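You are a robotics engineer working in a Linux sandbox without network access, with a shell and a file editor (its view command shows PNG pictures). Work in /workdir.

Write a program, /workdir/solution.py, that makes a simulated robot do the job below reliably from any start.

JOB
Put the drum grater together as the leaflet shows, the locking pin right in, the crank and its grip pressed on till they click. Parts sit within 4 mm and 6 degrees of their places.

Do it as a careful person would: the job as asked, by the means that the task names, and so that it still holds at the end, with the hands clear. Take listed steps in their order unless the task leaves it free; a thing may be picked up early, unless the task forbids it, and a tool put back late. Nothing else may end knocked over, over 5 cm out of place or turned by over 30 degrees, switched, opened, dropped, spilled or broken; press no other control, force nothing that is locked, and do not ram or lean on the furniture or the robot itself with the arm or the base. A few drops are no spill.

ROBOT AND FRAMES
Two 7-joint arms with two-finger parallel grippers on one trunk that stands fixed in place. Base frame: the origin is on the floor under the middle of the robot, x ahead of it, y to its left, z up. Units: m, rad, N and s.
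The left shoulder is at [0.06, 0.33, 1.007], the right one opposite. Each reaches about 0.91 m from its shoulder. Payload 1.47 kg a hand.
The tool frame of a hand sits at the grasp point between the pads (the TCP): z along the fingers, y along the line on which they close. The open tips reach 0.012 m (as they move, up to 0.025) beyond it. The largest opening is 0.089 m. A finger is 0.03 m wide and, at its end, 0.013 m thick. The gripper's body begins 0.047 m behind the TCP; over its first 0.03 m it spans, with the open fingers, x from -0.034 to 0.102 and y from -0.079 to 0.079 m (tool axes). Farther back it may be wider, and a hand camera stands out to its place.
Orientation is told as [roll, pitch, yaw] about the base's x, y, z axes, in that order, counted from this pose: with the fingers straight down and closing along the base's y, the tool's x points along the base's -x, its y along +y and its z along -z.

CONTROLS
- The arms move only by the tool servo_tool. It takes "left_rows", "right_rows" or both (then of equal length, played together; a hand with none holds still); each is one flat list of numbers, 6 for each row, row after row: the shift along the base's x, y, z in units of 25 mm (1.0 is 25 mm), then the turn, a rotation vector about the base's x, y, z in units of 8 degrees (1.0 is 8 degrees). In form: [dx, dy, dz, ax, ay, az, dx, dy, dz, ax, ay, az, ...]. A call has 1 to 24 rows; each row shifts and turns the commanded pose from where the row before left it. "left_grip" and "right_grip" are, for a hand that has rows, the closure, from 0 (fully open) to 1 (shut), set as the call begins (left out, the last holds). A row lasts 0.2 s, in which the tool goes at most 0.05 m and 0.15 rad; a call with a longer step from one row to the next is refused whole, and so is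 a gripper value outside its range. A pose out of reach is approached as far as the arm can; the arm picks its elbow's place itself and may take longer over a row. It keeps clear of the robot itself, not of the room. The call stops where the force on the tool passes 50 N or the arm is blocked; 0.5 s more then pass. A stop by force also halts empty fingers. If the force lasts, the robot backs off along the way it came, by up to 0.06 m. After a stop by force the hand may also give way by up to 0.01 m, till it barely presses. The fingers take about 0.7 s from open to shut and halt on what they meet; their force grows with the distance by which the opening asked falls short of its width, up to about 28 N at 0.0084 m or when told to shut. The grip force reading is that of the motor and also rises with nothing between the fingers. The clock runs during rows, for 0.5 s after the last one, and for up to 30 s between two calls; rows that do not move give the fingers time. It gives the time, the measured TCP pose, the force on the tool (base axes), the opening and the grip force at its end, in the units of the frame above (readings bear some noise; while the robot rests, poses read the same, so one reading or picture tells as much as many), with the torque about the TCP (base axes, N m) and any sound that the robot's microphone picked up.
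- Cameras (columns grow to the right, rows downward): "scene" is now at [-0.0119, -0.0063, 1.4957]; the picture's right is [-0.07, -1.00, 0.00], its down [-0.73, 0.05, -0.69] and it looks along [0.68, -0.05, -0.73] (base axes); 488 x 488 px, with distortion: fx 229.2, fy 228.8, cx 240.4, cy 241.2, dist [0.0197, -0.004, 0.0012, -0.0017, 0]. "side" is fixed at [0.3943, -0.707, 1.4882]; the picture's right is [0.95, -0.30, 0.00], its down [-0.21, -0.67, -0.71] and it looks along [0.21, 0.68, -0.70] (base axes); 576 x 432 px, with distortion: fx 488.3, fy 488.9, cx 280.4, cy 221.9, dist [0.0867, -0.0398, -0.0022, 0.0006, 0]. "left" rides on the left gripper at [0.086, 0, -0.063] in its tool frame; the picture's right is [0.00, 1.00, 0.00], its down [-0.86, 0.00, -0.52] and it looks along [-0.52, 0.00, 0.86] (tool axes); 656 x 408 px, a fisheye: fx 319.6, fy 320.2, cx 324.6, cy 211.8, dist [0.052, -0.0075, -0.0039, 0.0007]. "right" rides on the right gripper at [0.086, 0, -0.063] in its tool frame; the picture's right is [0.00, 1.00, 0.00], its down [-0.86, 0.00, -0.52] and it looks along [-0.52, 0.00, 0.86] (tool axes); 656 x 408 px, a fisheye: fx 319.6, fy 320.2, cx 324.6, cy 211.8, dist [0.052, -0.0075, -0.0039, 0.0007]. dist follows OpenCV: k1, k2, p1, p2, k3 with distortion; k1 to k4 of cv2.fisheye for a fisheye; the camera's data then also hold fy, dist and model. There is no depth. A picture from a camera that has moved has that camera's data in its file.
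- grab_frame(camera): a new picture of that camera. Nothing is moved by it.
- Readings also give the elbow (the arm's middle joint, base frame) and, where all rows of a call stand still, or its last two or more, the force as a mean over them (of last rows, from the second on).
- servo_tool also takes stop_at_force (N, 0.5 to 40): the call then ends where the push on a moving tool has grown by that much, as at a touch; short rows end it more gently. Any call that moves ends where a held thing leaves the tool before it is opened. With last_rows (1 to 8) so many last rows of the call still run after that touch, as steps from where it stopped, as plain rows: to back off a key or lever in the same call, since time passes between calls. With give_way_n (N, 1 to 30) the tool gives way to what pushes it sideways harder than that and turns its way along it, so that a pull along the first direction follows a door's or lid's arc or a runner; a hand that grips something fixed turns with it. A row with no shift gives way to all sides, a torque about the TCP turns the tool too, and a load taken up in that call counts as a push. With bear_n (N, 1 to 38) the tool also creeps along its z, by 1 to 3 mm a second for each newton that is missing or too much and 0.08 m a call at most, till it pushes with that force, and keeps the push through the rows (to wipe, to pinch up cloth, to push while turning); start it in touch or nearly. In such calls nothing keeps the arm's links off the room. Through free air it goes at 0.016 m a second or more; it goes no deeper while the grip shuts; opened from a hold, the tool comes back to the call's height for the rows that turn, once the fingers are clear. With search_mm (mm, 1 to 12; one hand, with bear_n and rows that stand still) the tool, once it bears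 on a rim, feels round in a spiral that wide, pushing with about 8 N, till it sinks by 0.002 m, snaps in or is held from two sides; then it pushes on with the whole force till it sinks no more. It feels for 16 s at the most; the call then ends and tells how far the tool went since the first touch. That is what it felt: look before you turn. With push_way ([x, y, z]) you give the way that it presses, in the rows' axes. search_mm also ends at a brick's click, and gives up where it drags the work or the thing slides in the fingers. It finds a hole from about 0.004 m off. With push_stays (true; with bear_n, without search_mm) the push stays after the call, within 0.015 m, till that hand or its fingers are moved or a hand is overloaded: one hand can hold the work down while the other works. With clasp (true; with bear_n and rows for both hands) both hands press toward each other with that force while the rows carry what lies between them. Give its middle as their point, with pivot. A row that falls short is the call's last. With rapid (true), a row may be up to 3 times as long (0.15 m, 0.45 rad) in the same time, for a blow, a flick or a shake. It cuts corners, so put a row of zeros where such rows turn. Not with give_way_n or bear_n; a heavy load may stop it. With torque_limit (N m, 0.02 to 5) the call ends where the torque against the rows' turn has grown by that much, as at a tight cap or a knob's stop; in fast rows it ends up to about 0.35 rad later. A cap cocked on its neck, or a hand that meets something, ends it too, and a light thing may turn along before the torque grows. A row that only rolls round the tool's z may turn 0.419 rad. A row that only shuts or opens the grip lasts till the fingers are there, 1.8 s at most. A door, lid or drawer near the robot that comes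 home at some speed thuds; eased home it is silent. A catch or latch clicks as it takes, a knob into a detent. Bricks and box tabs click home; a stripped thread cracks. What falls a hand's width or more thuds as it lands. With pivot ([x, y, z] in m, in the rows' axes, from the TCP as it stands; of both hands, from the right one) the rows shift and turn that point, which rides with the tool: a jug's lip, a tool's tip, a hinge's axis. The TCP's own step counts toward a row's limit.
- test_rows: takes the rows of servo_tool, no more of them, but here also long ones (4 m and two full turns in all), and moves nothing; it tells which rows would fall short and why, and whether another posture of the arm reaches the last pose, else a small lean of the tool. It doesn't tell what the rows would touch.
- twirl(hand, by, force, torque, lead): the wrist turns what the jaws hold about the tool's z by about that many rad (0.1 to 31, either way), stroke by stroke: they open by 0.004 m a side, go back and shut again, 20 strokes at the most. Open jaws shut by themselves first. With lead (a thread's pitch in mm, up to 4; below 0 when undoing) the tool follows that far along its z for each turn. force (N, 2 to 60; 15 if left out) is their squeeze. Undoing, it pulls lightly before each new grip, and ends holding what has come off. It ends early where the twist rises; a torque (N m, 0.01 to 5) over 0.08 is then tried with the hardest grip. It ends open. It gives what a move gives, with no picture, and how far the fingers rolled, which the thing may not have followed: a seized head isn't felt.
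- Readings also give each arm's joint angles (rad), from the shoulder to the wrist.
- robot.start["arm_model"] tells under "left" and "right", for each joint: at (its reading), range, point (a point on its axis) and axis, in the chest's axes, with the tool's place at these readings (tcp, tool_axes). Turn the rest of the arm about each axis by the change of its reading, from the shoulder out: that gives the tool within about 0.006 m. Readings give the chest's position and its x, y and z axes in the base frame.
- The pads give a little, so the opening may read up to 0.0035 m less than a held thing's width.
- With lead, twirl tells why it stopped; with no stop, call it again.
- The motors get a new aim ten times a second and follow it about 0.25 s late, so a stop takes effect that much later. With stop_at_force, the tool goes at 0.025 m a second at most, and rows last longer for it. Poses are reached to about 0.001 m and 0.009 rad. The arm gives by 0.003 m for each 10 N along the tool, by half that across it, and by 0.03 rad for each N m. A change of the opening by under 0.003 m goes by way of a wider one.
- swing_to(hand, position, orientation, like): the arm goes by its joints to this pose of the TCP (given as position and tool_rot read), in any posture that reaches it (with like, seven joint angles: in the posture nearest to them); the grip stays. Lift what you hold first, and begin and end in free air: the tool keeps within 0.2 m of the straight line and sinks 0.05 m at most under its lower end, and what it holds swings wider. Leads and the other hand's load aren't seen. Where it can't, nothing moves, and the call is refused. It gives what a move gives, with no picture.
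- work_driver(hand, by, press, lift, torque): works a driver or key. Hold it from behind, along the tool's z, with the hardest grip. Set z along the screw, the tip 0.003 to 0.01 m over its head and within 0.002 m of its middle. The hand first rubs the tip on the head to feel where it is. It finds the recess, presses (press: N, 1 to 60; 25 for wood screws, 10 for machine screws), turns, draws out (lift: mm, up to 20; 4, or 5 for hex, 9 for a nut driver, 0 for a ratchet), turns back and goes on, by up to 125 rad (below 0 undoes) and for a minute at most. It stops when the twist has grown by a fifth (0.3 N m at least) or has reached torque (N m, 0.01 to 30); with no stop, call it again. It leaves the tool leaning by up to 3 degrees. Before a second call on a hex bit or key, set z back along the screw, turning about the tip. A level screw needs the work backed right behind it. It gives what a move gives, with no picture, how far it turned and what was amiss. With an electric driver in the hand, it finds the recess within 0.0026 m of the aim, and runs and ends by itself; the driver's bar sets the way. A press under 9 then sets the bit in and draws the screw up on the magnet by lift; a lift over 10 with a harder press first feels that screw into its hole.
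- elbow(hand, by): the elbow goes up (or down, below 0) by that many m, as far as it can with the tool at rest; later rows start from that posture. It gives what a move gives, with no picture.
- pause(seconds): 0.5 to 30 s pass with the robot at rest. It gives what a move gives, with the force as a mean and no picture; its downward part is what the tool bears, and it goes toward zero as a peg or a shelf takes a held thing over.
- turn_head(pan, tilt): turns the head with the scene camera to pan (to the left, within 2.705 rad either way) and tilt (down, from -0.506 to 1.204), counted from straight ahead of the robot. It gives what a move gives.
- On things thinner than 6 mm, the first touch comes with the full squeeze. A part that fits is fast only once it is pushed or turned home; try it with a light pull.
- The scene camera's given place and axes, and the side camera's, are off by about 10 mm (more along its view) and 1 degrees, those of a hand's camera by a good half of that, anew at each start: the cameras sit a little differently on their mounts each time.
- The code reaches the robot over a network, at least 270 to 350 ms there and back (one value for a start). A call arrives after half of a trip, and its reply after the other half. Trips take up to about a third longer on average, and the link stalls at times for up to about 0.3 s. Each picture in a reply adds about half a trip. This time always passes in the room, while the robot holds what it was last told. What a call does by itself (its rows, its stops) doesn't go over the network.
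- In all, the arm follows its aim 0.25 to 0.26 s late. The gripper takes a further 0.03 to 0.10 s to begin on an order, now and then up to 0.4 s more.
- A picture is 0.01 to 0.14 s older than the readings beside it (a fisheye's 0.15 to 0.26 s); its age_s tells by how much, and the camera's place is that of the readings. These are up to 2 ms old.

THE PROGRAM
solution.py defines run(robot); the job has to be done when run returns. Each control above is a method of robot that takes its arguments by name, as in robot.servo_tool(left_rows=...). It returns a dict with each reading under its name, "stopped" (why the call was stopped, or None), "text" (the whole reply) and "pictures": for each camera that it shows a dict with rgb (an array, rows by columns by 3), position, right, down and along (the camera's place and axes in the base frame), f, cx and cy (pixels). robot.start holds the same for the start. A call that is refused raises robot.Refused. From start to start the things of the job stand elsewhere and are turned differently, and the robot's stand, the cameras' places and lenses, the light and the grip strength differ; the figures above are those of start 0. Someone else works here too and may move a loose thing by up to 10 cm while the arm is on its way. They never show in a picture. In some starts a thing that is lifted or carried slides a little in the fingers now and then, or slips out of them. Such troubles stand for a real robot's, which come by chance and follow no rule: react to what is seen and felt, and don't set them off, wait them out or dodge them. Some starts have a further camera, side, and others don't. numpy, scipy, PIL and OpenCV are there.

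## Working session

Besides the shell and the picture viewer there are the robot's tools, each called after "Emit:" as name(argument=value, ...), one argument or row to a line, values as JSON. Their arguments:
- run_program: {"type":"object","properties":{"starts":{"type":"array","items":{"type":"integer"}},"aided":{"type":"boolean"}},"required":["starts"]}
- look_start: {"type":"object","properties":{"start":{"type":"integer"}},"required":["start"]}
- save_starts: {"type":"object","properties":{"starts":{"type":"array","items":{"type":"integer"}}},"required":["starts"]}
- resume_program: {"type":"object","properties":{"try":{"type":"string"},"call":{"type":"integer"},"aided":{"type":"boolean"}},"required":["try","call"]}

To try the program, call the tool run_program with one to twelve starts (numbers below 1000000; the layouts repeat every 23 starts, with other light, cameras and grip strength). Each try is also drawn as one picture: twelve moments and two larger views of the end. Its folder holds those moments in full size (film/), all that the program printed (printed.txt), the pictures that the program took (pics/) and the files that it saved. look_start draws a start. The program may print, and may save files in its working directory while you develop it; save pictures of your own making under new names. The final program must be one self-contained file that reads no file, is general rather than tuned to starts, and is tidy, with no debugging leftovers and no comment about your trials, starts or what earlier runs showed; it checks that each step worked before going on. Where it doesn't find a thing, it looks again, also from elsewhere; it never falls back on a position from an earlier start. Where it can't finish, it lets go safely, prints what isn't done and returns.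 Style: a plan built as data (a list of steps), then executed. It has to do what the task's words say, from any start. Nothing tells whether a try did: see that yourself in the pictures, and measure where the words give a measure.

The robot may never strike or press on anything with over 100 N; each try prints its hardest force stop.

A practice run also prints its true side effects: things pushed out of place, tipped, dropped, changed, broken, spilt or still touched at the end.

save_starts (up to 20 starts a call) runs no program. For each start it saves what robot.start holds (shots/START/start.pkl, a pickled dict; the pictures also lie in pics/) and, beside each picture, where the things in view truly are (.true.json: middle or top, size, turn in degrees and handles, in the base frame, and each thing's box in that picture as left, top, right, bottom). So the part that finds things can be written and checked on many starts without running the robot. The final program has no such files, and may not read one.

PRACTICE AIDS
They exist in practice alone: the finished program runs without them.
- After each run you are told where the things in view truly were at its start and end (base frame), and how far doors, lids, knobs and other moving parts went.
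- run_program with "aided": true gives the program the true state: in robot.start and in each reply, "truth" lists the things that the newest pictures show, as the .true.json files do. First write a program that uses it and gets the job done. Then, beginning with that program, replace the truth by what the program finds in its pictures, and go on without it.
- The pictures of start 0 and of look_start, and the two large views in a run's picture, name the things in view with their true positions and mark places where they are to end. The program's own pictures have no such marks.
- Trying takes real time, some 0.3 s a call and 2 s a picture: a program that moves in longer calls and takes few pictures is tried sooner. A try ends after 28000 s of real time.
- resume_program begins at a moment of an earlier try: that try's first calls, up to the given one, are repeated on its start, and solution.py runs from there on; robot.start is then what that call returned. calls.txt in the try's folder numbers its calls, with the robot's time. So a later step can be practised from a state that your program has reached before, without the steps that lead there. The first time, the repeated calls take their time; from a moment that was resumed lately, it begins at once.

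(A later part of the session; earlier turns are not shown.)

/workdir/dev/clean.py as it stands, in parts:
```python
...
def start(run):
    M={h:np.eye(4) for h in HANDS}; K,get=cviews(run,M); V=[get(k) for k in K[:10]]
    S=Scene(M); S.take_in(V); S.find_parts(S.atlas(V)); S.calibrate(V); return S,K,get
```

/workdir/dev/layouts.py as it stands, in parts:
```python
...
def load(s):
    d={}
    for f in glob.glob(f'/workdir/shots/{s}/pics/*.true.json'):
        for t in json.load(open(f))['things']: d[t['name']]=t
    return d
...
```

```bash
cd /workdir; sed -n 1,300p src/i_*.py
```

```text
# --------------------------------------------------------------------- job

@dataclass
class Step:
    """One picture of the leaflet.

    seat: where the part (or the hand that presses) ends, in the frame of the part it goes on;
    way: how it goes in, in the foot's axes;
    run and mouth: mm before the seat where it lines up and where it may first touch;
    force: the push (N) that it may take; play: how far (mm) from its seat it may show;
    until: it is pushed until it is "felt", until it "clicks", or until it is "near" and sinks the rest by itself;
    brace: a part that the other hand holds meanwhile; finish: what the hand does before it lets go;
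    eye: the height (mm) from which it is looked at from the side; checks: the parts that a check looks at.
    """
    part: str
    action: str = "insert"
    on: str = "foot"
    seat: np.ndarray = None
    way: tuple = (0, 0, -1)
    run: float = 0
    mouth: float = 0
    force: float = 7
    play: float = 4
    hands: tuple = HANDS
    until: str = "felt"
    brace: str = None
    finish: str = None
    eye: float = 240
    checks: tuple = ()

    @property
    def home(self):
        """The seat in the foot's frame."""
        return self.seat if self.on == "foot" else STEPS[self.on].home @ self.seat


PLAN = [
    Step("foot", "slide"),
    Step("tub", seat=at(-58, 0, 16), run=40, mouth=6, force=5),
    Step("column", seat=at(24, 0, 16), run=44, mouth=28),
    Step("housing", on="column", seat=at(0, 0, 64), run=48, mouth=32),
    Step("pin", on="housing", seat=at(0, -15, 15.5) @ rz(90), way=(0, 1, 0), run=72, mouth=47),
    Step("drum", on="housing", seat=at(0, 0, 65.6), way=(1, 0, 0), run=126, mouth=82, force=5, play=8,
         hands=("left",)),
    Step("crank", on="drum", seat=at(71, 0, -31.3), way=(-1, 0, 0), run=37, mouth=21, force=10, play=7,
         hands=("right",), until="clicks", brace="drum"),
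    Step("grip", on="crank", seat=at(20.4, 0, -31), way=(-1, 0, 0), run=38, mouth=22, play=8,
         hands=("right",), until="clicks", finish="hang_crank"),
    Step("drum right in", "press", on="housing", seat=tool(np.array([-82.5, 0, 99]) * MM, 180), way=(1, 0, 0),
         run=22, mouth=14, force=5, hands=("left",)),
    Step("pin right in", "press", on="housing", seat=tool(np.array([0, -75.5, 31]) * MM, -90, -12), way=(0, 1, 0),
         run=20, mouth=14, force=5),
    Step("hopper", on="housing", seat=at(0, 0, 107), run=30, mouth=13, force=6, eye=300),
    Step("pusher", on="housing", seat=at(0, 0, 88), run=68, mouth=33, force=5, play=6, until="near", eye=320),
    Step("crank straight down", "plumb", on="housing", seat=at(91, 0, 3.3) @ PARTS["grip"].grasps[0].pose, play=2.5,
         hands=("right",)),
    Step("look at the top", "check", hands=("right",), eye=310, checks=("hopper", "pusher")),
    Step("look at the sides", "check", checks=("tub", "pin", "drum", "crank", "grip")),
]
STEPS = {step.part: step for step in PLAN}
FITTINGS = [step for step in PLAN if step.action == "insert"]
ATTEMPTS = 6
NUDGES = np.array([(0, 0), (0, 2), (2, 0), (-2, 0), (0, -2), (0, 4), (2, 2), (-2, 2), (2, -2), (-2, -2)]) * MM


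def seeing(position, azimuth, tilt):
    """The tool pose that puts the hand's camera at this position."""
    pose = tool((0, 0, 0), azimuth, tilt)
    return shifted(pose, position - (pose @ CAMERA)[:3, 3])


def lookouts(*stations):
    """Poses for both hands, from (x, y, z, azimuth, tilt) of the left camera."""
    return [{hand: seeing(np.array([x, y * SIDE[hand], z]), azimuth * SIDE[hand], tilt) for hand in HANDS}
            for x, y, z, azimuth, tilt in stations]


SURVEYS = [
    lookouts((0.56, 0.15, 1.11, -90, 31), (0.72, 0.15, 1.11, -25, 35), (0.72, 0.42, 1.11, 5, 35),
             (0.50, 0.42, 1.11, 15, 35)),
    lookouts((0.48, 0.16, 1.08, -70, 25), (0.66, 0.18, 1.1, -70, 31), (0.75, 0.3, 1.08, -10, 40),
             (0.66, 0.52, 1.08, 30, 40), (0.53, 0.33, 1.08, 0, 30)),
]
HOME = SURVEYS[0][-1]


def other(hand):
    return HANDS[1 - HANDS.index(hand)]


class Job:
    """Carries out the steps.

    loads: by hand, the part it holds and that part's pose in the tool frame;
    brought: the parts that were on their way to the assembly; started: those that lie on it but are not home;
    missed: those that the fingers did not find there; passed: the steps done that fit no part.
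    """

    def __init__(self, robot):
        self.rig = Rig(robot)
        self.scene = Scene(self.rig.mounts)
        self.planner = Planner(self.scene)
        self.loads = {}
        self.brought = set()
        self.started = set()
        self.missed = set()
        self.passed = set()
        self.setbacks = Counter()
        self.first_views = [self.rig.view(hand, robot.start) for hand in HANDS]

    # moving about

    def route(self, hand, goal, opening, then=()):
        rig = self.rig
        for poses in self.planner.routes(hand, rig.aim[hand], rig.twist(hand), goal, max(opening, rig.opening(hand)),
                                         self.loads.get(hand)):
            if rig.reaches(hand, [*poses, *then]):
                return poses
        return None

    def unwind(self, hand, twist, opening):
        """Resets the arm's posture, at a place where its upper arm stands upright."""
        rig, aside = self.rig, np.array([0.535, 0.33 * SIDE[hand], 1.02])
        upright = (turn(swing(rig.aim[hand][:3, 2], -UP)) @ rig.aim[hand])[:3, :3]
        retreat = self.route(hand, frame(aside, upright), opening)
        rig.follow({hand: retreat or line(rig.aim[hand], pulled_in(hand, shifted(rig.aim[hand], UP * 0.1)))})
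        rig.raise_elbow(hand)
        rig.unwind(hand, tool(aside, SIDE[hand] * np.clip(twist, -140, 140)))

    def checked_route(self, hand, goal, opening, then=()):
        """A route that the arm can follow, if need be after unwinding it."""
        self.rig.raise_elbow(hand)
        poses = None if self.rig.wound(hand) else self.route(hand, goal, opening, then)
        if poses is None:
            self.unwind(hand, wrist(hand, goal)[1], opening)
            poses = self.route(hand, goal, opening, then)
        if poses is None:
            raise Setback(f"the {hand} arm can't get there")
        return poses

    def travel(self, goals, opening=None, then=()):
        """Takes hands to their goals over everything on the table."""
        paths = {hand: self.checked_route(hand, goal, opening or 0, then) for hand, goal in goals.items()}
        stopped = self.rig.follow(paths, opening)
        for hand, goal in goals.items():
            metres, degrees = apart(self.rig.pose(hand), goal)
            if stopped or metres > 0.02 or degrees > 6:
                raise Setback(f"the {hand} hand did not arrive: {stopped}")

    def go_home(self, *hands):
        away = [hand for hand in hands if apart(self.rig.aim[hand], HOME[hand])[0] > 0.02]
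        for hand in away:
            self.travel({hand: HOME[hand]})

    # looking

    def survey(self, stations):
        """Looks the whole table over with both hands, and gives the merit of each loose part's find."""
        scene, views = self.scene, self.first_views
        self.first_views = []
        for goals in stations:
            self.travel(goals, OPEN)
            views += self.rig.look(*HANDS)
        if not scene.marks:
            scene.take_in(views)
            merits = scene.find_parts(scene.atlas(views))
            scene.calibrate(views)
            return merits
        atlas = scene.atlas(views)
        scene.find_assembly(atlas)
        for step in reversed(FITTINGS):
            uppermost = step.part in scene.seats and all(STEPS[name].on != step.part for name in scene.seats)
            if step.part in self.started or uppermost and not self.inspect(step, views, SEATED):
                scene.lose(step.part, scene.seat(step))
        self.started.clear()
        merits = scene.find_parts(atlas)
        self.find_fitted(views, merits)
        return merits

    def find_fitted(self, views, merits):
        """Looks which parts are on the assembly after all; merits: those of their finds elsewhere."""
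        for step in FITTINGS:
            if step.part in self.brought - set(self.scene.seats) and step.on in ("foot", *self.scene.seats):
                least = SURE if step.part in self.missed else SEATED if PARTS[step.part].hinge is None else PLAUSIBLE
                self.inspect(step, views, least, merits.get(step.part, 0))

    def side_views(self, step, *hands):
        """Two views of the step's place on the assembly from each hand's own side."""
        views = []
        for hand, way in itertools.product(hands, (-1, 1)):
            self.go_home(other(hand))
            end = rz(90 + 90 * SIDE[hand]) @ seeing(np.array([191, 45 * way, step.eye]) * MM, 25 * way, -12)
            self.travel({hand: self.scene.poses["foot"] @ at(24, 0, 0) @ end}, OPEN)
            views += self.rig.look(hand)
        return views

    def inspect(self, step, views, least=PLAUSIBLE, rival=0):
        """Tells whether the views show the part home, and notes if it is partly in.

        least: the merit that this takes; rival: the merit of the part's find as a loose one.
        """
        scene, name = self.scene, step.part
        self.started.discard(name)
        scene.seats.pop(name, None)
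        pose, off, belief = scene.sight_part(step, nearest_views(views, scene.seat(step)[:3, 3], 4))
        if belief < least or (belief < rival and not scene.lies_at(name, pose)):
            return False
        if off > step.play * MM or (step.until == "clicks" and name not in self.rig.clicked):
            self.started.add(name)
            scene.poses[name] = pose
            return False
        scene.seats[name] = step.home if PARTS[name].hinge is None else inv(scene.poses["foot"]) @ pose
        scene.poses.pop(name, None)
        return True

    # handling parts

    def hover(self, hand, pose, grasp):
        """Brings the open hand over a part at this pose."""
        goal = pose @ grasp.pose
        self.travel({hand: backed(goal, STANDOFF)}, grasp.opening, [goal])

    def approach(self, move):
        """Brings the hand over the part, and tells whether the part still lies as the move expects."""
        self.go_home(other(move.hand))
        self.hover(move.hand, self.scene.poses[move.part], move.grasp)
        return self.scene.confirm(move.part, *self.rig.look(move.hand))

    def reach_down(self, hand, goal):
        """Brings the open fingers round a part, and tells whether they got there."""
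        rig, start = self.rig, pulled_in(hand, backed(goal, STANDOFF - 10))
        rig.follow({hand: line(rig.aim[hand], start, 0.005, 0.04) + line(start, goal, 0.005)}, stop_at_force=7)
        return apart(rig.pose(hand), goal)[0] < 3.5 * MM

    def key_in(self, hand, goal):
        """Sets the shut fingers into the foot's socket, like a square key, and tells whether they got in."""
        rig = self.rig
        if rig.go(hand, backed(goal, 26), 0.005, stop_at_force=10):
            return False
        rig.stay(hand, 5, bear_n=15, search_mm=3)
        entered = rig.pose(hand)[2, 3] < goal[2, 3] + 4 * MM
        rig.go(hand, backed(rig.aim[hand], 4), 0.002)
        return entered

    def shut(self, hand, name, pose, grasp):
        """Shuts the fingers on the part at this pose, and tells whether they have it and nothing else."""
        rig = self.rig
        for _ in range(2):
            missed = (inv(rig.pose(hand)) @ pose @ grasp.pose)[:3, 3] * [1, 0, 1]
            rig.stay(hand, opening=0)
            self.scene.handled |= {name} - {"foot"}
            if grasp.fits(rig.opening(hand)):
                self.loads[hand], rig.holds[hand] = (name, frame(missed) @ inv(grasp.pose)), grasp.width
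                return True
            rig.stay(hand, opening=grasp.opening)
            rig.go(hand, backed(rig.aim[hand], 1.5))
        return False

    def take(self, move):
        """Takes hold of a loose part. If it is not where it was seen, the hand backs off and finds it again."""
        rig, scene, hand, name, grasp = self.rig, self.scene, move.hand, move.part, move.grasp
        goal = scene.poses[name] @ grasp.pose
        arrived = self.reach_down(hand, goal) if grasp.width else self.key_in(hand, goal)
        if (arrived and scene.in_place(name, *rig.look(hand))[1]
                and (not grasp.width or self.shut(hand, name, scene.poses[name], grasp))):
            return True
        rig.go(hand, pulled_in(hand, backed(goal, STANDOFF)), 0.01)
        rig.go(hand, pulled_in(hand, shifted(rig.aim[hand], UP * 0.06)), opening=OPEN)
        if scene.confirm(name, *rig.look(hand)):
            self.planner.failures[hand, id(grasp)] += 1
        return False

    def take_fitted(self, hand, name, pose, grasp):
        """Takes hold of a part on the assembly, from just over it."""
        goal = pose @ grasp.pose
        if not (self.reach_down(hand, goal) and self.shut(hand, name, pose, grasp)):
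            self.rig.go(hand, backed(goal, STANDOFF), 0.008)
            self.planner.failures[hand, id(grasp)] += 1
            self.missed.add(name)
            raise Setback(f"the fingers did not get round the {name}")

    def carry(self, move):
        """Takes the held part to where it lines up; a level entry is come at from further out, which keeps it low."""
        goal, lead = move.target @ inv(self.loads[move.hand][1]), unit(move.entry) * [0.025, 0.025, 0]
        self.travel({move.hand: shifted(goal, move.entry + lead)}, then=[goal])
        if length(lead) > MM:
            self.rig.go(move.hand, shifted(goal, move.entry), 0.008, stop_at_force=10)

    def line_up(self, move, step=None):
        """Corrects by sight how the held part stands before its spot, or the step's seat; gives the tool's goal."""
        rig, scene, hand, name = self.rig, self.scene, move.hand, move.part
        target, twin = move.target, step and PARTS[name].twin_nearest(scene.seat(step), move.target)
        for _ in range(3):
            view, = rig.look(hand)
            hold, score = scene.fit_held(name, self.loads[hand][1], view)
            if score < PLAUSIBLE:
                raise Setback(f"the {name} can't be made out in the fingers")
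            self.loads[hand] = name, hold
            if step:
                target = scene.sight_seat(step, view, [(name, view.tool @ hold)]) @ twin
```

```bash
cd /workdir; sed -n 301,620p src/i_*.py
```

```text
            goal = target @ inv(hold)
            metres, degrees = apart(rig.aim[hand], shifted(goal, move.entry))
            if metres < 5 * MM and degrees < 4:
                break
            rig.go(hand, shifted(goal, move.entry), 0.005, stop_at_force=10)
        return goal

    def push(self, hand, goal, entry, mouth, beyond, force):
        """Feeds the part in, slowly where it may touch, and tells whether the force stopped it."""
        rig, left, poses = self.rig, length(entry) / MM, []
        while left > -beyond:
            left = max(-beyond, left - (1.5 if abs(left - mouth) < 6 or left < 7 else 5))
            poses.append(shifted(goal, unit(entry) * left * MM))
        return rig.follow({hand: line(rig.aim[hand], shifted(goal, entry), 0.003, 0.03) + poses}, stop_at_force=force)

    def ease(self):
        """Lets the holding hands give way until they barely press."""
        rig = self.rig
        for _ in range(4):
            strained = [hand for hand in self.loads if length(rig.force(hand)) > 3]
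            if strained:
                rig.follow({hand: line(rig.aim[hand], shifted(rig.aim[hand], rig.force(hand) * 0.25 * MM), 0.002)
                            for hand in strained})

    def release(self, hand):
        """Opens as far as there is room, and draws back along the fingers."""
        rig, scene = self.rig, self.scene
        self.ease()
        name, _ = self.loads.pop(hand)
        rig.holds.pop(hand, None)
        clouds = scene.clouds(skip=[name]).values()
        for room in (16, 11, 6.5):
            opening = min(OPEN, rig.opening(hand) + room * MM)
            sweep = arm_sweep(hand, [backed(rig.aim[hand], back) for back in (0, 20, 40)], opening)
            if min(gap(sweep, cloud) for cloud in clouds) > 2 * MM:
                break
        rig.stay(hand, opening=opening)
        clear = backed(rig.aim[hand], 35)
        rig.follow({hand: line(rig.aim[hand], clear, 0.008) + line(clear, pulled_in(hand, backed(clear, 30)), 0.015)})

    def set_down(self, move):
        """Puts the held part on its spot."""
        self.carry(move)
        self.push(move.hand, self.line_up(move), move.entry, 0, 4, 4)
        self.scene.poses[move.part] = self.scene.whereabouts[move.part] = move.target
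        self.scene.views[move.part] = []
        self.release(move.hand)

    def shove(self, move):
        """Pushes a loose part along the table with the shut fingers, and looks where everything is then."""
        rig, scene, hand = self.rig, self.scene, move.hand
        rig.stay(hand, opening=0)
        if self.reach_down(hand, scene.poses[move.part] @ move.grasp.pose):
            rig.go(hand, shifted(rig.aim[hand], -move.entry), 0.005, stop_at_force=6)
            rig.go(hand, shifted(rig.aim[hand], unit(move.entry) * 6 * MM), 0.003)
        rig.go(hand, pulled_in(hand, backed(rig.aim[hand], STANDOFF)), 0.01)
        scene.handled.add(move.part)
        self.survey(SURVEYS[0])

    def fetch(self, next_move):
        """Makes moves until the final one has its part in the hand; all but the foot are lifted."""
        for _ in range(12):
            move = next_move()
            if move is None:
                return None
            if not self.approach(move):
                continue
            if move.shove:
                self.shove(move)
            elif self.take(move):
                if move.part != "foot":
                    self.rig.go(move.hand, shifted(self.rig.aim[move.hand], UP * LIFT), 0.007)
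                if move.final:
                    return move
                self.set_down(move)
                if move.tips:
                    self.survey(SURVEYS[0])
        raise Setback("the parts keep being in the way")

    # the steps

    def slide(self, step):
        """Slides the foot to where both arms can work on it, tub side to the left."""
        rig, scene, paths = self.rig, self.scene, []

        def next_move():
            move, paths[:] = self.planner.foot_move(FITTINGS)
            return move and self.planner.unblocking(move)

        for _ in range(4):
            move = self.fetch(next_move)
            if move is None:
                self.passed.add(step.part)
                return
            hand, grasp = move.hand, move.grasp
            self.loads.clear()
            rig.holds.clear()
            start = rig.aim[hand] @ inv(paths[0] @ grasp.pose)
            rig.follow({hand: [shifted(pose @ grasp.pose, (start @ pose - pose)[:3, 3] * UP) for pose in paths]})
            rig.stay(hand, 3, give_way_n=2)
            foot = rig.pose(hand) @ inv(grasp.pose)
            scene.poses["foot"] = frame([*foot[:2, 3], TABLE]) @ rz(heading(foot))
            rig.stay(hand, opening=grasp.opening)
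            rig.go(hand, backed(rig.aim[hand], 35), 0.005)
            rig.go(hand, backed(rig.aim[hand], 55), opening=OPEN)
            scene.refit_foot(*rig.look(hand))
        raise Setback("the foot would not slide to its spot")

    def bring(self, step):
        """Gets the step's part into a hand, before its seat, and gives that move."""
        scene, planner, name = self.scene, self.planner, step.part
        if name in self.started:
            pose = scene.poses[name]
            move = planner.to_seat(step, pose, [PARTS[name].twin_nearest(scene.seat(step), pose)])
            if move is None or move.blockers:
                raise Setback(f"the {name} is partly in and can't be taken hold of")
            self.go_home(other(move.hand))
            self.hover(move.hand, pose, move.grasp)
            self.take_fitted(move.hand, name, pose, move.grasp)
            return replace(move, entry=unit(move.entry) * (apart(pose, move.target)[0] + 3 * MM))
        if name not in scene.poses:
            raise Setback(f"the {name} was not found")
        move = self.fetch(lambda: planner.next_move(step))
        self.brought.add(name)
        self.carry(move)
        return move

    def insert(self, step):
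        """Fetches a part, pushes it home and looks whether it sits."""
        rig, scene = self.rig, self.scene
        self.passed -= {later.part for later in PLAN[list(STEPS).index(step.part):]}
        move = self.bring(step)
        hand = move.hand
        if step.brace:
            self.brace(other(hand), STEPS[step.brace])
        for _ in range(3):
            goal = self.line_up(move, step)
            if self.home_in(step, hand, goal, move.entry):
                break
            rig.go(hand, shifted(goal, move.entry), 0.004)
        else:
            self.planner.failures[hand, id(move.grasp)] += 1
            raise Setback(f"the {step.part} would not go in")
        scene.seats[step.part] = inv(scene.poses["foot"]) @ scene.lose(step.part, move.target)
        if step.finish:
            getattr(self, step.finish)(hand)
        for holder in (hand, other(hand)):
            if holder in self.loads:
                self.release(holder)
        seen_home = not step.brace and self.inspect(step, rig.look(hand))
        if not (seen_home or self.inspect(step, self.side_views(step, hand))):
            raise Setback(f"the {step.part} does not sit right")

    def home_in(self, step, hand, goal, entry):
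        """Pushes the lined-up part in, trying again a little aside if it catches; tells whether it is home."""
        rig, way, clicks = self.rig, -unit(entry), step.until == "clicks"
        across = self.scene.poses["foot"][:3, :3][:, np.equal(step.way, 0)]
        braced = {holder: rig.aim[holder] for holder in self.loads}

        def advance(metres, pace, **options):
            goals = {**braced, hand: shifted(rig.aim[hand], way * metres)}
            return rig.follow({holder: line(rig.aim[holder], goals[holder], pace) for holder in goals}, **options)

        rig.listen_for(step.part)
        for nudge in NUDGES:
            stopped = self.push(hand, shifted(goal, across @ nudge), entry, step.mouth,
                                -2 if step.until == "near" else 1, min(step.force, 7))
            short = (goal - rig.pose(hand))[:3, 3] @ way
            if step.part in rig.clicked or short < min(6, step.mouth / 2) * MM:
                break
            entry = -way * (short + 5 * MM)
            advance(-5 * MM, 0.003)
        else:
            return False
        for _ in range(0 if step.until == "near" else 7):
            pressed = -rig.force(hand) @ way > step.force * (1 if clicks else 0.6)
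            if step.part in rig.clicked or pressed or (stopped and not clicks):
                break
            stopped = advance(2 * MM, 0.001, stop_at_force=step.force)
        return step.part in rig.clicked or not clicks

    def brace(self, hand, step):
        """Takes hold of a fitted part and moves it right home, so that it stays while another is pressed on it."""
        rig, scene, grasp = self.rig, self.scene, PARTS[step.part].grasps[0]
        self.hover(hand, scene.seat(step), grasp)
        pose, _, belief = scene.sight_part(replace(step, mouth=2 * step.play), rig.look(hand))
        if belief < PLAUSIBLE:
            raise Setback(f"the {step.part} can't be made out")
        short = scene.way(step) * ((scene.seat(step) - pose)[:3, 3] @ scene.way(step))
        self.take_fitted(hand, step.part, shifted(scene.seat(step), -short), grasp)
        rig.go(hand, shifted(rig.aim[hand], short), 0.001, stop_at_force=5)

    def hang_crank(self, hand):
        """Lets the grater spring back from the push, and turns the crank straight down by its grip."""
        rig, scene = self.rig, self.scene
        foot = scene.poses["foot"]
        hub, outward = apply(foot @ STEPS["crank"].home, HUB), foot[:3, 0]
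        start = shifted(rig.aim[hand], outward * 5 * MM)
        grip = (start @ self.loads[hand][1])[:3, 3]
        degrees = np.degrees(np.arctan2((hub - grip) @ foot[:3, 1], (hub - grip)[2]))
        poses = line(rig.aim[hand], start, 0.002)
        for share in np.linspace(0, 1, int(abs(degrees) / 3) + 2):
            moved = apply(about(hub, turn(outward * np.radians(degrees * share))), grip)
            poses.append(shifted(about(grip, turn(outward * np.radians(np.clip(degrees, -25, 25) * share))) @ start,
                                 moved - grip))
        rig.follow({hand: poses}, stop_at_force=12)
        scene.seats.update({name: at(-3, 0, 0) @ STEPS[name].home for name in ("crank", "grip")})

    def press(self, step):
        """Pushes a fitted part the last bit of its way with the shut fingers."""
        rig, scene = self.rig, self.scene
        entry = -scene.way(step) * step.run * MM
        hand = min(step.hands, key=lambda each: strain(each, scene.seat(step)))
        self.go_home(other(hand))
        self.travel({hand: shifted(scene.seat(step), entry + UP * 0.04)}, OPEN)
        goal = scene.sight_seat(step, *rig.look(hand), ())
        rig.stay(hand, opening=0)
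        home = self.home_in(step, hand, goal, entry)
        rig.go(hand, shifted(goal, entry), 0.004)
        if not home:
            raise Setback("it would not go further in")
        self.passed.add(step.part)

    def plumb(self, step):
        """Makes the crank hang straight down: the fingers close round its grip, just short of a squeeze."""
        rig, scene, (hand,) = self.rig, self.scene, step.hands
        self.go_home(other(hand))
        self.travel({hand: backed(scene.seat(step), STANDOFF)}, 0.07)
        view, = rig.look(hand)
        for _ in range(3):
            goal = scene.sight_seat(step, view, ())
            if self.reach_down(hand, goal):
                for opening in (0.035, PARTS["grip"].grasps[0].width + MM, 0.07):
                    rig.stay(hand, opening=opening)
                scene.seats.update({name: STEPS[name].home for name in ("crank", "grip")})
            rig.go(hand, backed(goal, STANDOFF), 0.008)
            view, = rig.look(hand)
            pose, _, belief = scene.sight_part(STEPS["grip"], [view])
            if belief > SEATED and abs((inv(scene.poses["foot"]) @ pose)[1, 3]) < step.play * MM:
                self.passed.add(step.part)
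                return
        raise Setback("it does not stay there")

    def check(self, step):
        """Looks whether parts that could have worked loose are still home."""
        views = self.side_views(step, *step.hands)
        for name in step.checks:
            if not self.inspect(STEPS[name], views):
                raise Setback(f"the {name} has worked loose")
        self.passed.add(step.part)

    # setbacks

    def let_go(self):
        """Lets go of parts on the assembly, and feels others back down to where they were taken from."""
        rig, scene = self.rig, self.scene
        for hand, (name, hold) in list(self.loads.items()):
            if hand not in rig.holds and rig.opening(hand) < 1.5 * MM:
                scene.lose(name, rig.pose(hand) @ hold)
                del self.loads[hand]
            elif name in scene.seats or name in self.started:
                self.release(hand)
        for hand, (name, hold) in list(self.loads.items()):
            move = Move(name, hand, None, scene.poses[name], UP * (0.025 if hand in rig.holds else 0.06))
            self.go_home(other(hand))
            self.carry(move)
            self.push(hand, move.target @ inv(hold), move.entry, 0, 10, 4)
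            self.release(hand)

    def review(self, step):
        """Lets go, and finds out where everything is; each time from other places."""
        self.let_go()
        merits = self.survey(SURVEYS[self.setbacks[step.part] % len(SURVEYS)])
        if self.brought - {*self.scene.poses, *self.scene.seats}:
            self.find_fitted(self.side_views(step, *HANDS), merits)

    def pending(self):
        return [step for step in PLAN if step.part not in {*self.passed, *self.scene.seats}]

    def work(self):
        """Does the first step that is not done, again and again; after a setback it looks things over first."""
        unsure = True
        while self.pending() and self.setbacks[self.pending()[0].part] < ATTEMPTS:
            step = self.pending()[0]
            try:
                getattr(self, "review" if unsure else step.action)(step)
                unsure = False
            except FAILURES as setback:
                print(f"Setback with the {step.part}: {setback}")
                self.setbacks[step.part] += 1
                unsure = True


def run(robot):
    job = Job(robot)
    job.work()
    try:
        job.let_go()
        job.go_home(*HANDS)
    except FAILURES as setback:
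        print(f"Could not clear the hands: {setback}")
    left = [step.part for step in job.pending()]
    print("Not done: " + ", ".join(left) if left else "The grater is put together.")
```

```bash
cd /workdir; cat dev/kin.py dev/ed.py dev/L dev/S; cat dev/wrap.py; ls runs | tail -12; python - <<'E'
import pickle,glob
s=pickle.load(open(sorted(glob.glob('shots/*/start.pkl'))[0],'rb'))
for j in s['arm_model']['right']['joints'] if 'joints' in s['arm_model']['right'] else s['arm_model']['right'].items(): print(j)
E
```

```text
import numpy as np
from scipy.spatial.transform import Rotation as Rot
def skew(a): return np.array([[0,-a[2],a[1]],[a[2],0,-a[0]],[-a[1],a[0],0]])
class Arm:
    def __init__(s,start,h):
        m=start['arm_model'][h]; c=np.array(start['chest position']); A=np.array(start['chest axes']).T
        s.at=np.array(m['at']); s.lo,s.hi=np.array(m['range']).T
        s.pt=np.array(m['point'])@A.T+c; ax=np.array(m['axis'])@A.T; s.ax=ax/np.linalg.norm(ax,axis=1)[:,None]
        s.K=[skew(a) for a in s.ax]; s.K2=[k@k for k in s.K]
        s.tcp=A@np.array(m['tcp'])+c; s.Rt=Rot.from_matrix(A@np.array(m['tool_axes']).T).as_matrix()
    def fk(s,q):
        R=np.eye(3); t=np.zeros(3); P=np.zeros((7,3)); W=np.zeros((7,3))
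        for i in range(7):
            P[i]=R@s.pt[i]+t; W[i]=R@s.ax[i]; d=q[i]-s.at[i]
            R=R@(np.eye(3)+np.sin(d)*s.K[i]+(1-np.cos(d))*s.K2[i]); t=P[i]-R@s.pt[i]
        return R@s.tcp+t,R@s.Rt,P,W
    def ik(s,p,R,q0,it=60,margin=0.03):
        q=np.array(q0,float)
        for _ in range(it):
            a,Ra,P,W=s.fk(q); e=np.r_[p-a,0.2*Rot.from_matrix(R@Ra.T).as_rotvec()]
            n=np.linalg.norm(e)
            if n<2e-4: break
            J=np.r_[np.cross(W,a-P).T,0.2*W.T]
            if n>0.08: e*=0.08/n
            q=np.clip(q+J.T@np.linalg.solve(J@J.T+2e-4*np.eye(6),e),s.lo+margin,s.hi-margin)
        return q,n
def sub(f,a,b):
    import glob
    f=glob.glob('/workdir/src/'+f+'_*.py')[0] if len(f)==1 else '/workdir/'+f
    s=open(f).read(); assert s.count(a)==1,(f,a,s.count(a)); open(f,'w').write(s.replace(a,b))
def between(f,a,b,new):
    import glob
    f=glob.glob('/workdir/src/'+f+'_*.py')[0] if len(f)==1 else '/workdir/'+f
    s=open(f).read(); assert s.count(a)==1,(f,a,s.count(a)); i=s.index(a); j=s.index(b,i+1) if b else len(s); open(f,'w').write(s[:i]+new+s[j:])
#!/bin/bash
sed -e 's/the force on the tool changed.*//' -e 's/(truth of [0-9]*)//' -e 's/ \[[0-9]*s\]$//' -e 's/<.*>//' -e "s/{'[a-z]*_grip[^}]*}//" -e "s/{'stop_at_force': \([0-9.]*\)}/sf\1/" -e 's/  */ /g' /workdir/runs/$1/log.txt | grep -v "view#" | cut -c1-200
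#!/bin/bash
# S RUNPREFIX : summary of a batch
for d in /workdir/runs/$1*; do echo "== $(basename $d) $(tail -1 $d/log.txt | cut -c1-12) | $(grep -v '^$' $d/printed.txt | tr '\n' ';' | cut -c1-400)"; grep -h "heard: [tp]\|left the tool\|REFUSED\|Error\|blocked" $d/log.txt | sed -e 's/  */ /g' | cut -c1-170 | head -5; done


# ---- DEV WRAPPER (not part of the final program)
import pickle as _pk, os as _os, time as _tm, traceback as _tb, copy as _cp
np.set_printoptions(precision=1, suppress=True, linewidth=200)
_LOG = open('log.txt', 'w'); _ARMS = open('arms.txt', 'w'); _D = dict(n=0, t=0, truth={}, depth=0, job=None, views=0, tag='')
def _log(*a): print(f"{_D['n']:3d} {_D['t']:5.0f}s", '  ' * _D['depth'] + ' '.join(map(str, a)), file=_LOG, flush=True)
class _Robot:
    def __init__(s, r): s.r = r; s.Refused = r.Refused; s.start = r.start; s.note(r.start)
    def note(s, rep):
        for t in rep.get('truth') or []: _D['truth'][t['name']] = dict(t, n=_D['n'])
        _D['t'] = rep.get('time', _D['t'])
    def __getattr__(s, k):
        def f(**a):
            try: rep = getattr(s.r, k)(**a)
            except s.r.Refused as e: _D['n'] += 1; _log('REFUSED', k, e); raise
            _D['n'] += 1; s.note(rep)
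            if 'left_elbow' in rep: print(_D['n'], k[:5], *[np.round(v, 2) for h in HANDS for v in rep[h + '_joint angles'] + rep[h + '_elbow']], file=_ARMS, flush=True)
            if k == 'test_rows':
                if 'fall short' in rep['text']: _log('. test', rep['text'][:200].replace('\n', ' '))
            elif k not in ('grab_frame', 'pause'):
                hs = [h for h in HANDS if h + '_rows' in a or a.get('hand') == h or (_D['job'] and h in _D['job'].loads)]
                o = {x: (np.round(v, 2).tolist()) for x, v in a.items() if not x.endswith('_rows') and x != 'hand' and k == 'servo_tool'}
                extra = [l for l in rep['text'].splitlines() if l.startswith('heard') or 'since the first' in l or 'felt' in l]
                _log('.', k[:5], *[f"{h[0]}x{len(a.get(h + '_rows', [])) // 6} p{np.array(rep[h + '_position']) * 1e3} F{np.array(rep[h + '_ft_force'])} w{rep[h + '_grip_width'] * 1e3:.1f}" for h in hs], *[f"T{np.array(rep[h + '_ft_torque']) * 100}" for h in hs if 'crank' in _D['tag'] or 'grip' in _D['tag']], o or '', (rep["stopped"] or "").replace("the force on the tool changed by as much as was asked", "F").split("; the commanded")[0][:150], *extra)
            return rep
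        return f
def _true(name):
    for k, t in _D['truth'].items():
        if k.split()[-1] == name: return t
def _err(name, pose):
    t = _true(name)
    if t is None or name not in PARTS: return ''
    c = apply(pose, SHAPES[name].middle)
    yaw = heading(pose) - t['yaw']
    return f"err{(c - t['centre']) * 1e3} yaw{(yaw + 45) % 90 - 45:.1f} up{pose[2, :3] * 10} tilt{t['tilt']} (truth of {t['n']})"
def _show(a):
    if isinstance(a, Move) and a.grasp:
        job = _D['job']; P = job.scene.poses.get(a.part, a.target) @ a.grasp.pose; Q = a.target @ a.grasp.pose
        f = lambda T: f'{np.degrees(np.arccos(-T[2,2])):.0f}/{wrist(a.hand,T)[1]:.0f}/{length(wrist(a.hand,T)[0]-SHOULDER[a.hand])*1e3:.0f}'
        return f"<{a.part}{'' if a.final else '*'}{'T' if a.tips else ''} {a.hand[0]} c{a.cost:.1f} {f(P)}>{f(Q)} to{a.target[:3,3]*1e3} {heading(a.target):.0f}" + (f' SHOVE {-a.entry*1e3}>' if a.shove else ' ROUGH>' if a.grasp.rough else '>')
    if isinstance(a, Step): return a.part
    if isinstance(a, (str, bool, np.bool_, int)): return str(a)
    if isinstance(a, float): return f'{a:.2f}'
    if isinstance(a, Guess): return f'score{a.score:.2f} seen{a.seen:.0f}'
    return ''
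def _trace(cls, name, after=None):
    f = getattr(cls, name, None)
    if f is None: return
    def g(self, *a, **k):
        if not after: _log(name, *map(_show, a))
        _D['depth'] += 1; old = _D['tag']; t0 = _tm.process_time()
        if cls is Job: _D['tag'] = name + ' ' + ' '.join(x.part if hasattr(x, 'part') else x for x in a if isinstance(x, (str, Move, Step)))
        try: r = f(self, *a, **k)
        except Setback as e:
            if not getattr(e, 'told', 0): e.told = 1; _log('SETBACK', e)
            raise
        except Exception as e:
            if not getattr(e, 'told', 0): e.told = 1; _log('BUG', _tb.format_exc()); print('BUG', repr(e))
            raise
        finally: _D['depth'] -= 1; _D['tag'] = old
        if after: _log(name, *map(_show, a), '->', after(self, r, *a), f'[{_tm.process_time() - t0:.0f}s]')
        return r
    setattr(cls, name, g)
for _n in 'shove unwind plumb press slide insert check survey approach reach_down take take_fitted line_up carry release set_down key_in home_in brace hang_crank side_views let_go review search recover'.split(): _trace(Job, _n)
_trace(Job, 'inspect', lambda s, r, *a: f'{r}')
_trace(Scene, 'confirm', lambda s, r, n, *a: f'{r} ' + _err(n, s.poses[n]))
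_trace(Scene, 'in_place', lambda s, r, n, *a: f'{r[1]} ' + _show(r[0]) + ' ' + _err(n, r[0].pose))
_trace(Scene, 'find_parts', lambda s, r, *a: ''.join(f'\n        {n} {m:.2f} ' + (_err(n, s.poses[n]) if n in s.poses else 'NOT FOUND') for n, m in r.items() if m < 0.6 or n in s.handled or not s.marks))
def _rel(s, st, pose):
    t, f = _true(st.part), _true('foot'); foot = s.poses['foot']; mid = SHAPES[st.part].middle
    out = f"est{(apply(inv(foot) @ pose, mid) - apply(st.home, mid)) * 1e3}"
    if t and f:
        F = frame([*f['centre'][:2], TABLE]) @ rz(f['yaw']); out += f" true{(apply(inv(F), np.array(t['centre'])) - apply(st.home, mid)) * 1e3} tilt{t['tilt']}"
    return out
_trace(Scene, 'sight_part', lambda s, r, st, *a: f'off{r[1]*1e3:.1f} merit{r[2]:.2f} ' + _rel(s, st, r[0]))
_trace(Scene, 'sight_seat', lambda s, r, st, *a: f"d{(inv(s.poses['foot']) @ r - inv(s.poses['foot']) @ s.seat(st))[:3,3]*1e3} foot " + _err('foot', s.poses['foot']))
_trace(Scene, 'refit_foot', lambda s, r, *a: f"{s.poses['foot'][:2,3]*1e3} {heading(s.poses['foot']):.1f} " + _err('foot', s.poses['foot']))
_trace(Scene, 'fit_held', lambda s, r, n, h, v, *a: f'score{r[1]:.2f} d{(apply(r[0], SHAPES[n].middle) - apply(h, SHAPES[n].middle))*1e3} r{np.degrees(rotvec(r[0] @ inv(h)))} ' + _err(n, v.tool @ r[0]))
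_trace(Planner, 'next_move', lambda s, r, *a: _show(r))
_trace(Planner, 'foot_move', lambda s, r, *a: _show(r[0]))
_view_init = View.__init__
def _vi(s, picture, hand, tool_pose, opening, mounts):
    _view_init(s, picture, hand, tool_pose, opening, mounts); s.raw = (dict(picture), hand, tool_pose, opening, mounts)
View.__init__ = _vi
View.__reduce__ = lambda s: (_mkview, s.raw)
def _mkview(*a): return View(*a)
_rig_view = Rig.view
def _rv(s, hand, reply):
    v = _rig_view(s, hand, reply); job = _D['job']
    with open(f"views{_D['views'] // 40:02d}.pkl", 'ab') as f:
        _pk.dump(dict(pic=v.raw[0], hand=hand, tool=v.tool, w=v.opening, mounts=_cp.deepcopy(s.mounts), n=_D['n'], tag=_D['tag'], truth=reply.get('truth'),
                      poses=dict(job.scene.poses) if job else {}, seats=dict(job.scene.seats) if job else {}, loads=dict(job.loads) if job else {}), f)
    v.index = _D['views']; _log(f"view#{_D['views']} {hand}"); _D['views'] += 1
    return v
Rig.view = _rv
def _saving(name):
    f = getattr(Job, name)
    def g(s, step):
        _D['job'] = s; raw = lambda vs: [v.raw[:4] for v in vs]; sc = s.scene
        _pk.dump(dict(step=step.part, kind=name, poses=sc.poses, seats=sc.seats, footprints=sc.footprints, cradles=sc.cradles, mounts=s.rig.mounts, aim=s.rig.aim, loads=s.loads, holds=s.rig.holds, passed=s.passed, handled=sc.handled, whereabouts=sc.whereabouts, started=s.started, brought=s.brought,
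                      clicked=s.rig.clicked, setbacks=s.setbacks, close_ups=sc.close_ups, marks={n: (g.pose, raw(g.views)) for n, g in sc.marks.items()},
                      views={n: raw(vs) for n, vs in sc.views.items()}, reading={k: v for k, v in s.rig.reading.items() if k != 'pictures'}), open(f"state_{_D['n']}_{name[0]}{step.part[-6:].strip()}.pkl", 'wb'))
        return f(s, step)
    setattr(Job, name, g)
for _n in ('insert', 'review', 'check', 'slide'): _saving(_n)
_carry = Job.carry
def _dropping(s, move):
    todo = _D.setdefault('drops', list(_DROPS.get(_os.getcwd().split('start')[-1], [])))
    if not (move.final and move.part in todo and len(todo[0]) > 1): return _carry(s, move)
    todo.remove(move.part); _D['shove'] = move.part if 'shove' in todo else None; hand = move.hand; goal = move.target @ inv(s.loads[hand][1])
    poses = s.checked_route(hand, shifted(goal, move.entry + unit(move.entry) * [0.025, 0.025, 0]), 0, [goal]); rng = np.random.default_rng(_D['n'])
    k = max(1, int(len(poses) * rng.uniform(0.15, 0.7))); s.rig.follow({hand: poses[:k]})
    _log('FORCED DROP', move.part, 'at', (s.rig.aim[hand] @ s.loads[hand][1])[:3, 3] * 1e3)
    s.rig.follow({hand: poses[k:k + 2]}, s.rig.opening(hand) + 0.02); s.rig.stay(hand, opening=0)
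Job.carry = _dropping
_next = Planner.next_move
def _nm(s, step):
    if _D.get('shove') == step.part:
        _D['shove'] = None
        try: return s.shoving(step.part)
        except Setback as e: _log('NO FORCED SHOVE', e)
    return _next(s, step)
Planner.next_move = _nm
_DROPS = eval(open('/workdir/dev/drops.txt').read())
def _collect(job, late):
    """drop data: every part is fetched and let fall somewhere on its way"""
    _D['job'] = job; sc = job.scene; job.survey(SURVEYS[0]); job.slide(PLAN[0]); rng = np.random.default_rng(_D['n']); records = []
    for step in FITTINGS:
        try:
            if late and step.part in ('tub', 'column', 'housing'): job.insert(step); continue
            real = dict(sc.seats); fake = {}; on = step.on
            while on != 'foot': fake[on] = STEPS[on].home; on = STEPS[on].on
            def plan():
                sc.seats = {**fake, **real}; loose = {n: sc.poses.pop(n) for n in fake if n in sc.poses and n not in real}
                try: return job.planner.next_move(step)
                finally: sc.seats = real; sc.poses.update(loose)
            move = job.fetch(plan); hand = move.hand; goal = move.target @ inv(job.loads[hand][1])
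            poses = job.checked_route(hand, shifted(goal, move.entry), 0); k = max(1, int(len(poses) * rng.uniform(0.15, 0.8))); job.rig.follow({hand: poses[:k]})
            held = job.rig.aim[hand] @ job.loads[hand][1]; _log('FORCED DROP', move.part, 'at', held[:3, 3] * 1e3); job.rig.holds.clear(); job.loads.clear()
            job.rig.follow({hand: poses[k:k + 3]}, min(OPEN, job.rig.opening(hand) + 0.02)); job.rig.stay(hand, opening=OPEN); was = sc.poses.pop(step.part); first = _D['views']
            for goals in SURVEYS[0]: job.travel(goals, OPEN); job.rig.look(*HANDS)
            t = _true(step.part); _log('LANDED', t)
            records.append(dict(part=step.part, held=held, was=was, first=first, truth=_cp.deepcopy(_D['truth']), poses=dict(sc.poses), seats=dict(sc.seats), footprints=sc.footprints, cradles=sc.cradles, mounts=_cp.deepcopy(sc.mounts)))
            _pk.dump(records, open('drops.pkl', 'wb'))
            if t['centre'][2] > 0.7: sc.poses[step.part] = frame([*t['centre'][:2], t['centre'][2] - 0.02]) @ PARTS[step.part].resting(np.eye(4))
        except Setback as e:
            _log('SKIPPED', step.part, e); job.let_go()
_work = Job.work
def _w(job):
    mode = _DROPS.get(_os.getcwd().split('start')[-1])
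    return _collect(job, mode == 'late') if mode in ('all', 'late') else _work(job)
Job.work = _w
_run = run
def run(robot):
    if _RESUME:
        st = _pk.load(open(_RESUME, 'rb')); init = Job.__init__
        def _init(s, r):
            v = Rig.view; Rig.view = lambda *a: None
            r.start = dict(st['reading'], **r.start); init(s, r); Rig.view = v; s.first_views = []; sc = s.scene
            s.rig.mounts.update(st['mounts']); s.rig.aim, s.rig.clicked = st['aim'], st['clicked']; made = {}
            for k in 'poses seats footprints cradles close_ups handled whereabouts'.split(): setattr(sc, k, st[k])
            s.rig.holds = st['holds']
            for k in 'loads passed started brought setbacks'.split(): setattr(s, k, st[k])
            cook = lambda vs: [made.get(id(v[0])) or made.setdefault(id(v[0]), View(*v, s.rig.mounts)) for v in vs]
            sc.views = {n: cook(vs) for n, vs in st['views'].items()}; sc.marks = {n: Guess(shape_of(n), p, cook(vs)) for n, (p, vs) in st['marks'].items()}
            if st['kind'] != 'review':
                def once(step): del s.review
                s.review = once
        Job.__init__ = _init; _D['n'] = int(_RESUME.split('_')[-2])
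    try: _run(_Robot(robot))
    except Exception: _log(_tb.format_exc()); print(_tb.format_exc()[-600:])
    import resource; _log('END', resource.getrusage(0).ru_maxrss // 1024, 'MB', int(_tm.process_time()), 's cpu')
036_start98
036_start99
037_start103
037_start104
037_start105
037_start106
037_start107
038_start103
038_start104
038_start108
038_start109
038_start110
('at', [1.29608, -0.76166, -0.70302, 2.12424, -0.46513, 1.63747, -2.4288])
('range', [[-3.05433, 3.05433], [-2.02458, 2.05949], [-3.05433, 3.05433], [-0.05236, 3.15905], [-3.05433, 3.05433], [-1.65806, 3.10669], [-3.05433, 3.05433]])
('point', [[0.06, -0.33, 0.0], [0.06, -0.33, 0.0], [0.0052, -0.5246, 0.212], [0.0457, -0.5059, 0.2397], [0.3234, -0.3119, 0.332], [0.3234, -0.3119, 0.332], [0.3811, -0.2623, 0.235]])
('axis', [[0.0, 0.0, 1.0], [-0.9625, 0.2712, 0.0], [-0.1872, -0.6643, 0.7237], [-0.6074, 0.6572, 0.4462], [0.7551, 0.6521, 0.0675], [-0.6535, 0.7569, -0.0015], [0.0017, -0.0005, -1.0]])
('slides', [False, False, False, False, False, False, False])
('tcp', [0.3814, -0.2623, 0.0852])
('tool_axes', [[-1.0, 0.0006, -0.0017], [0.0006, 1.0, -0.0005], [0.0017, -0.0005, -1.0]])
```

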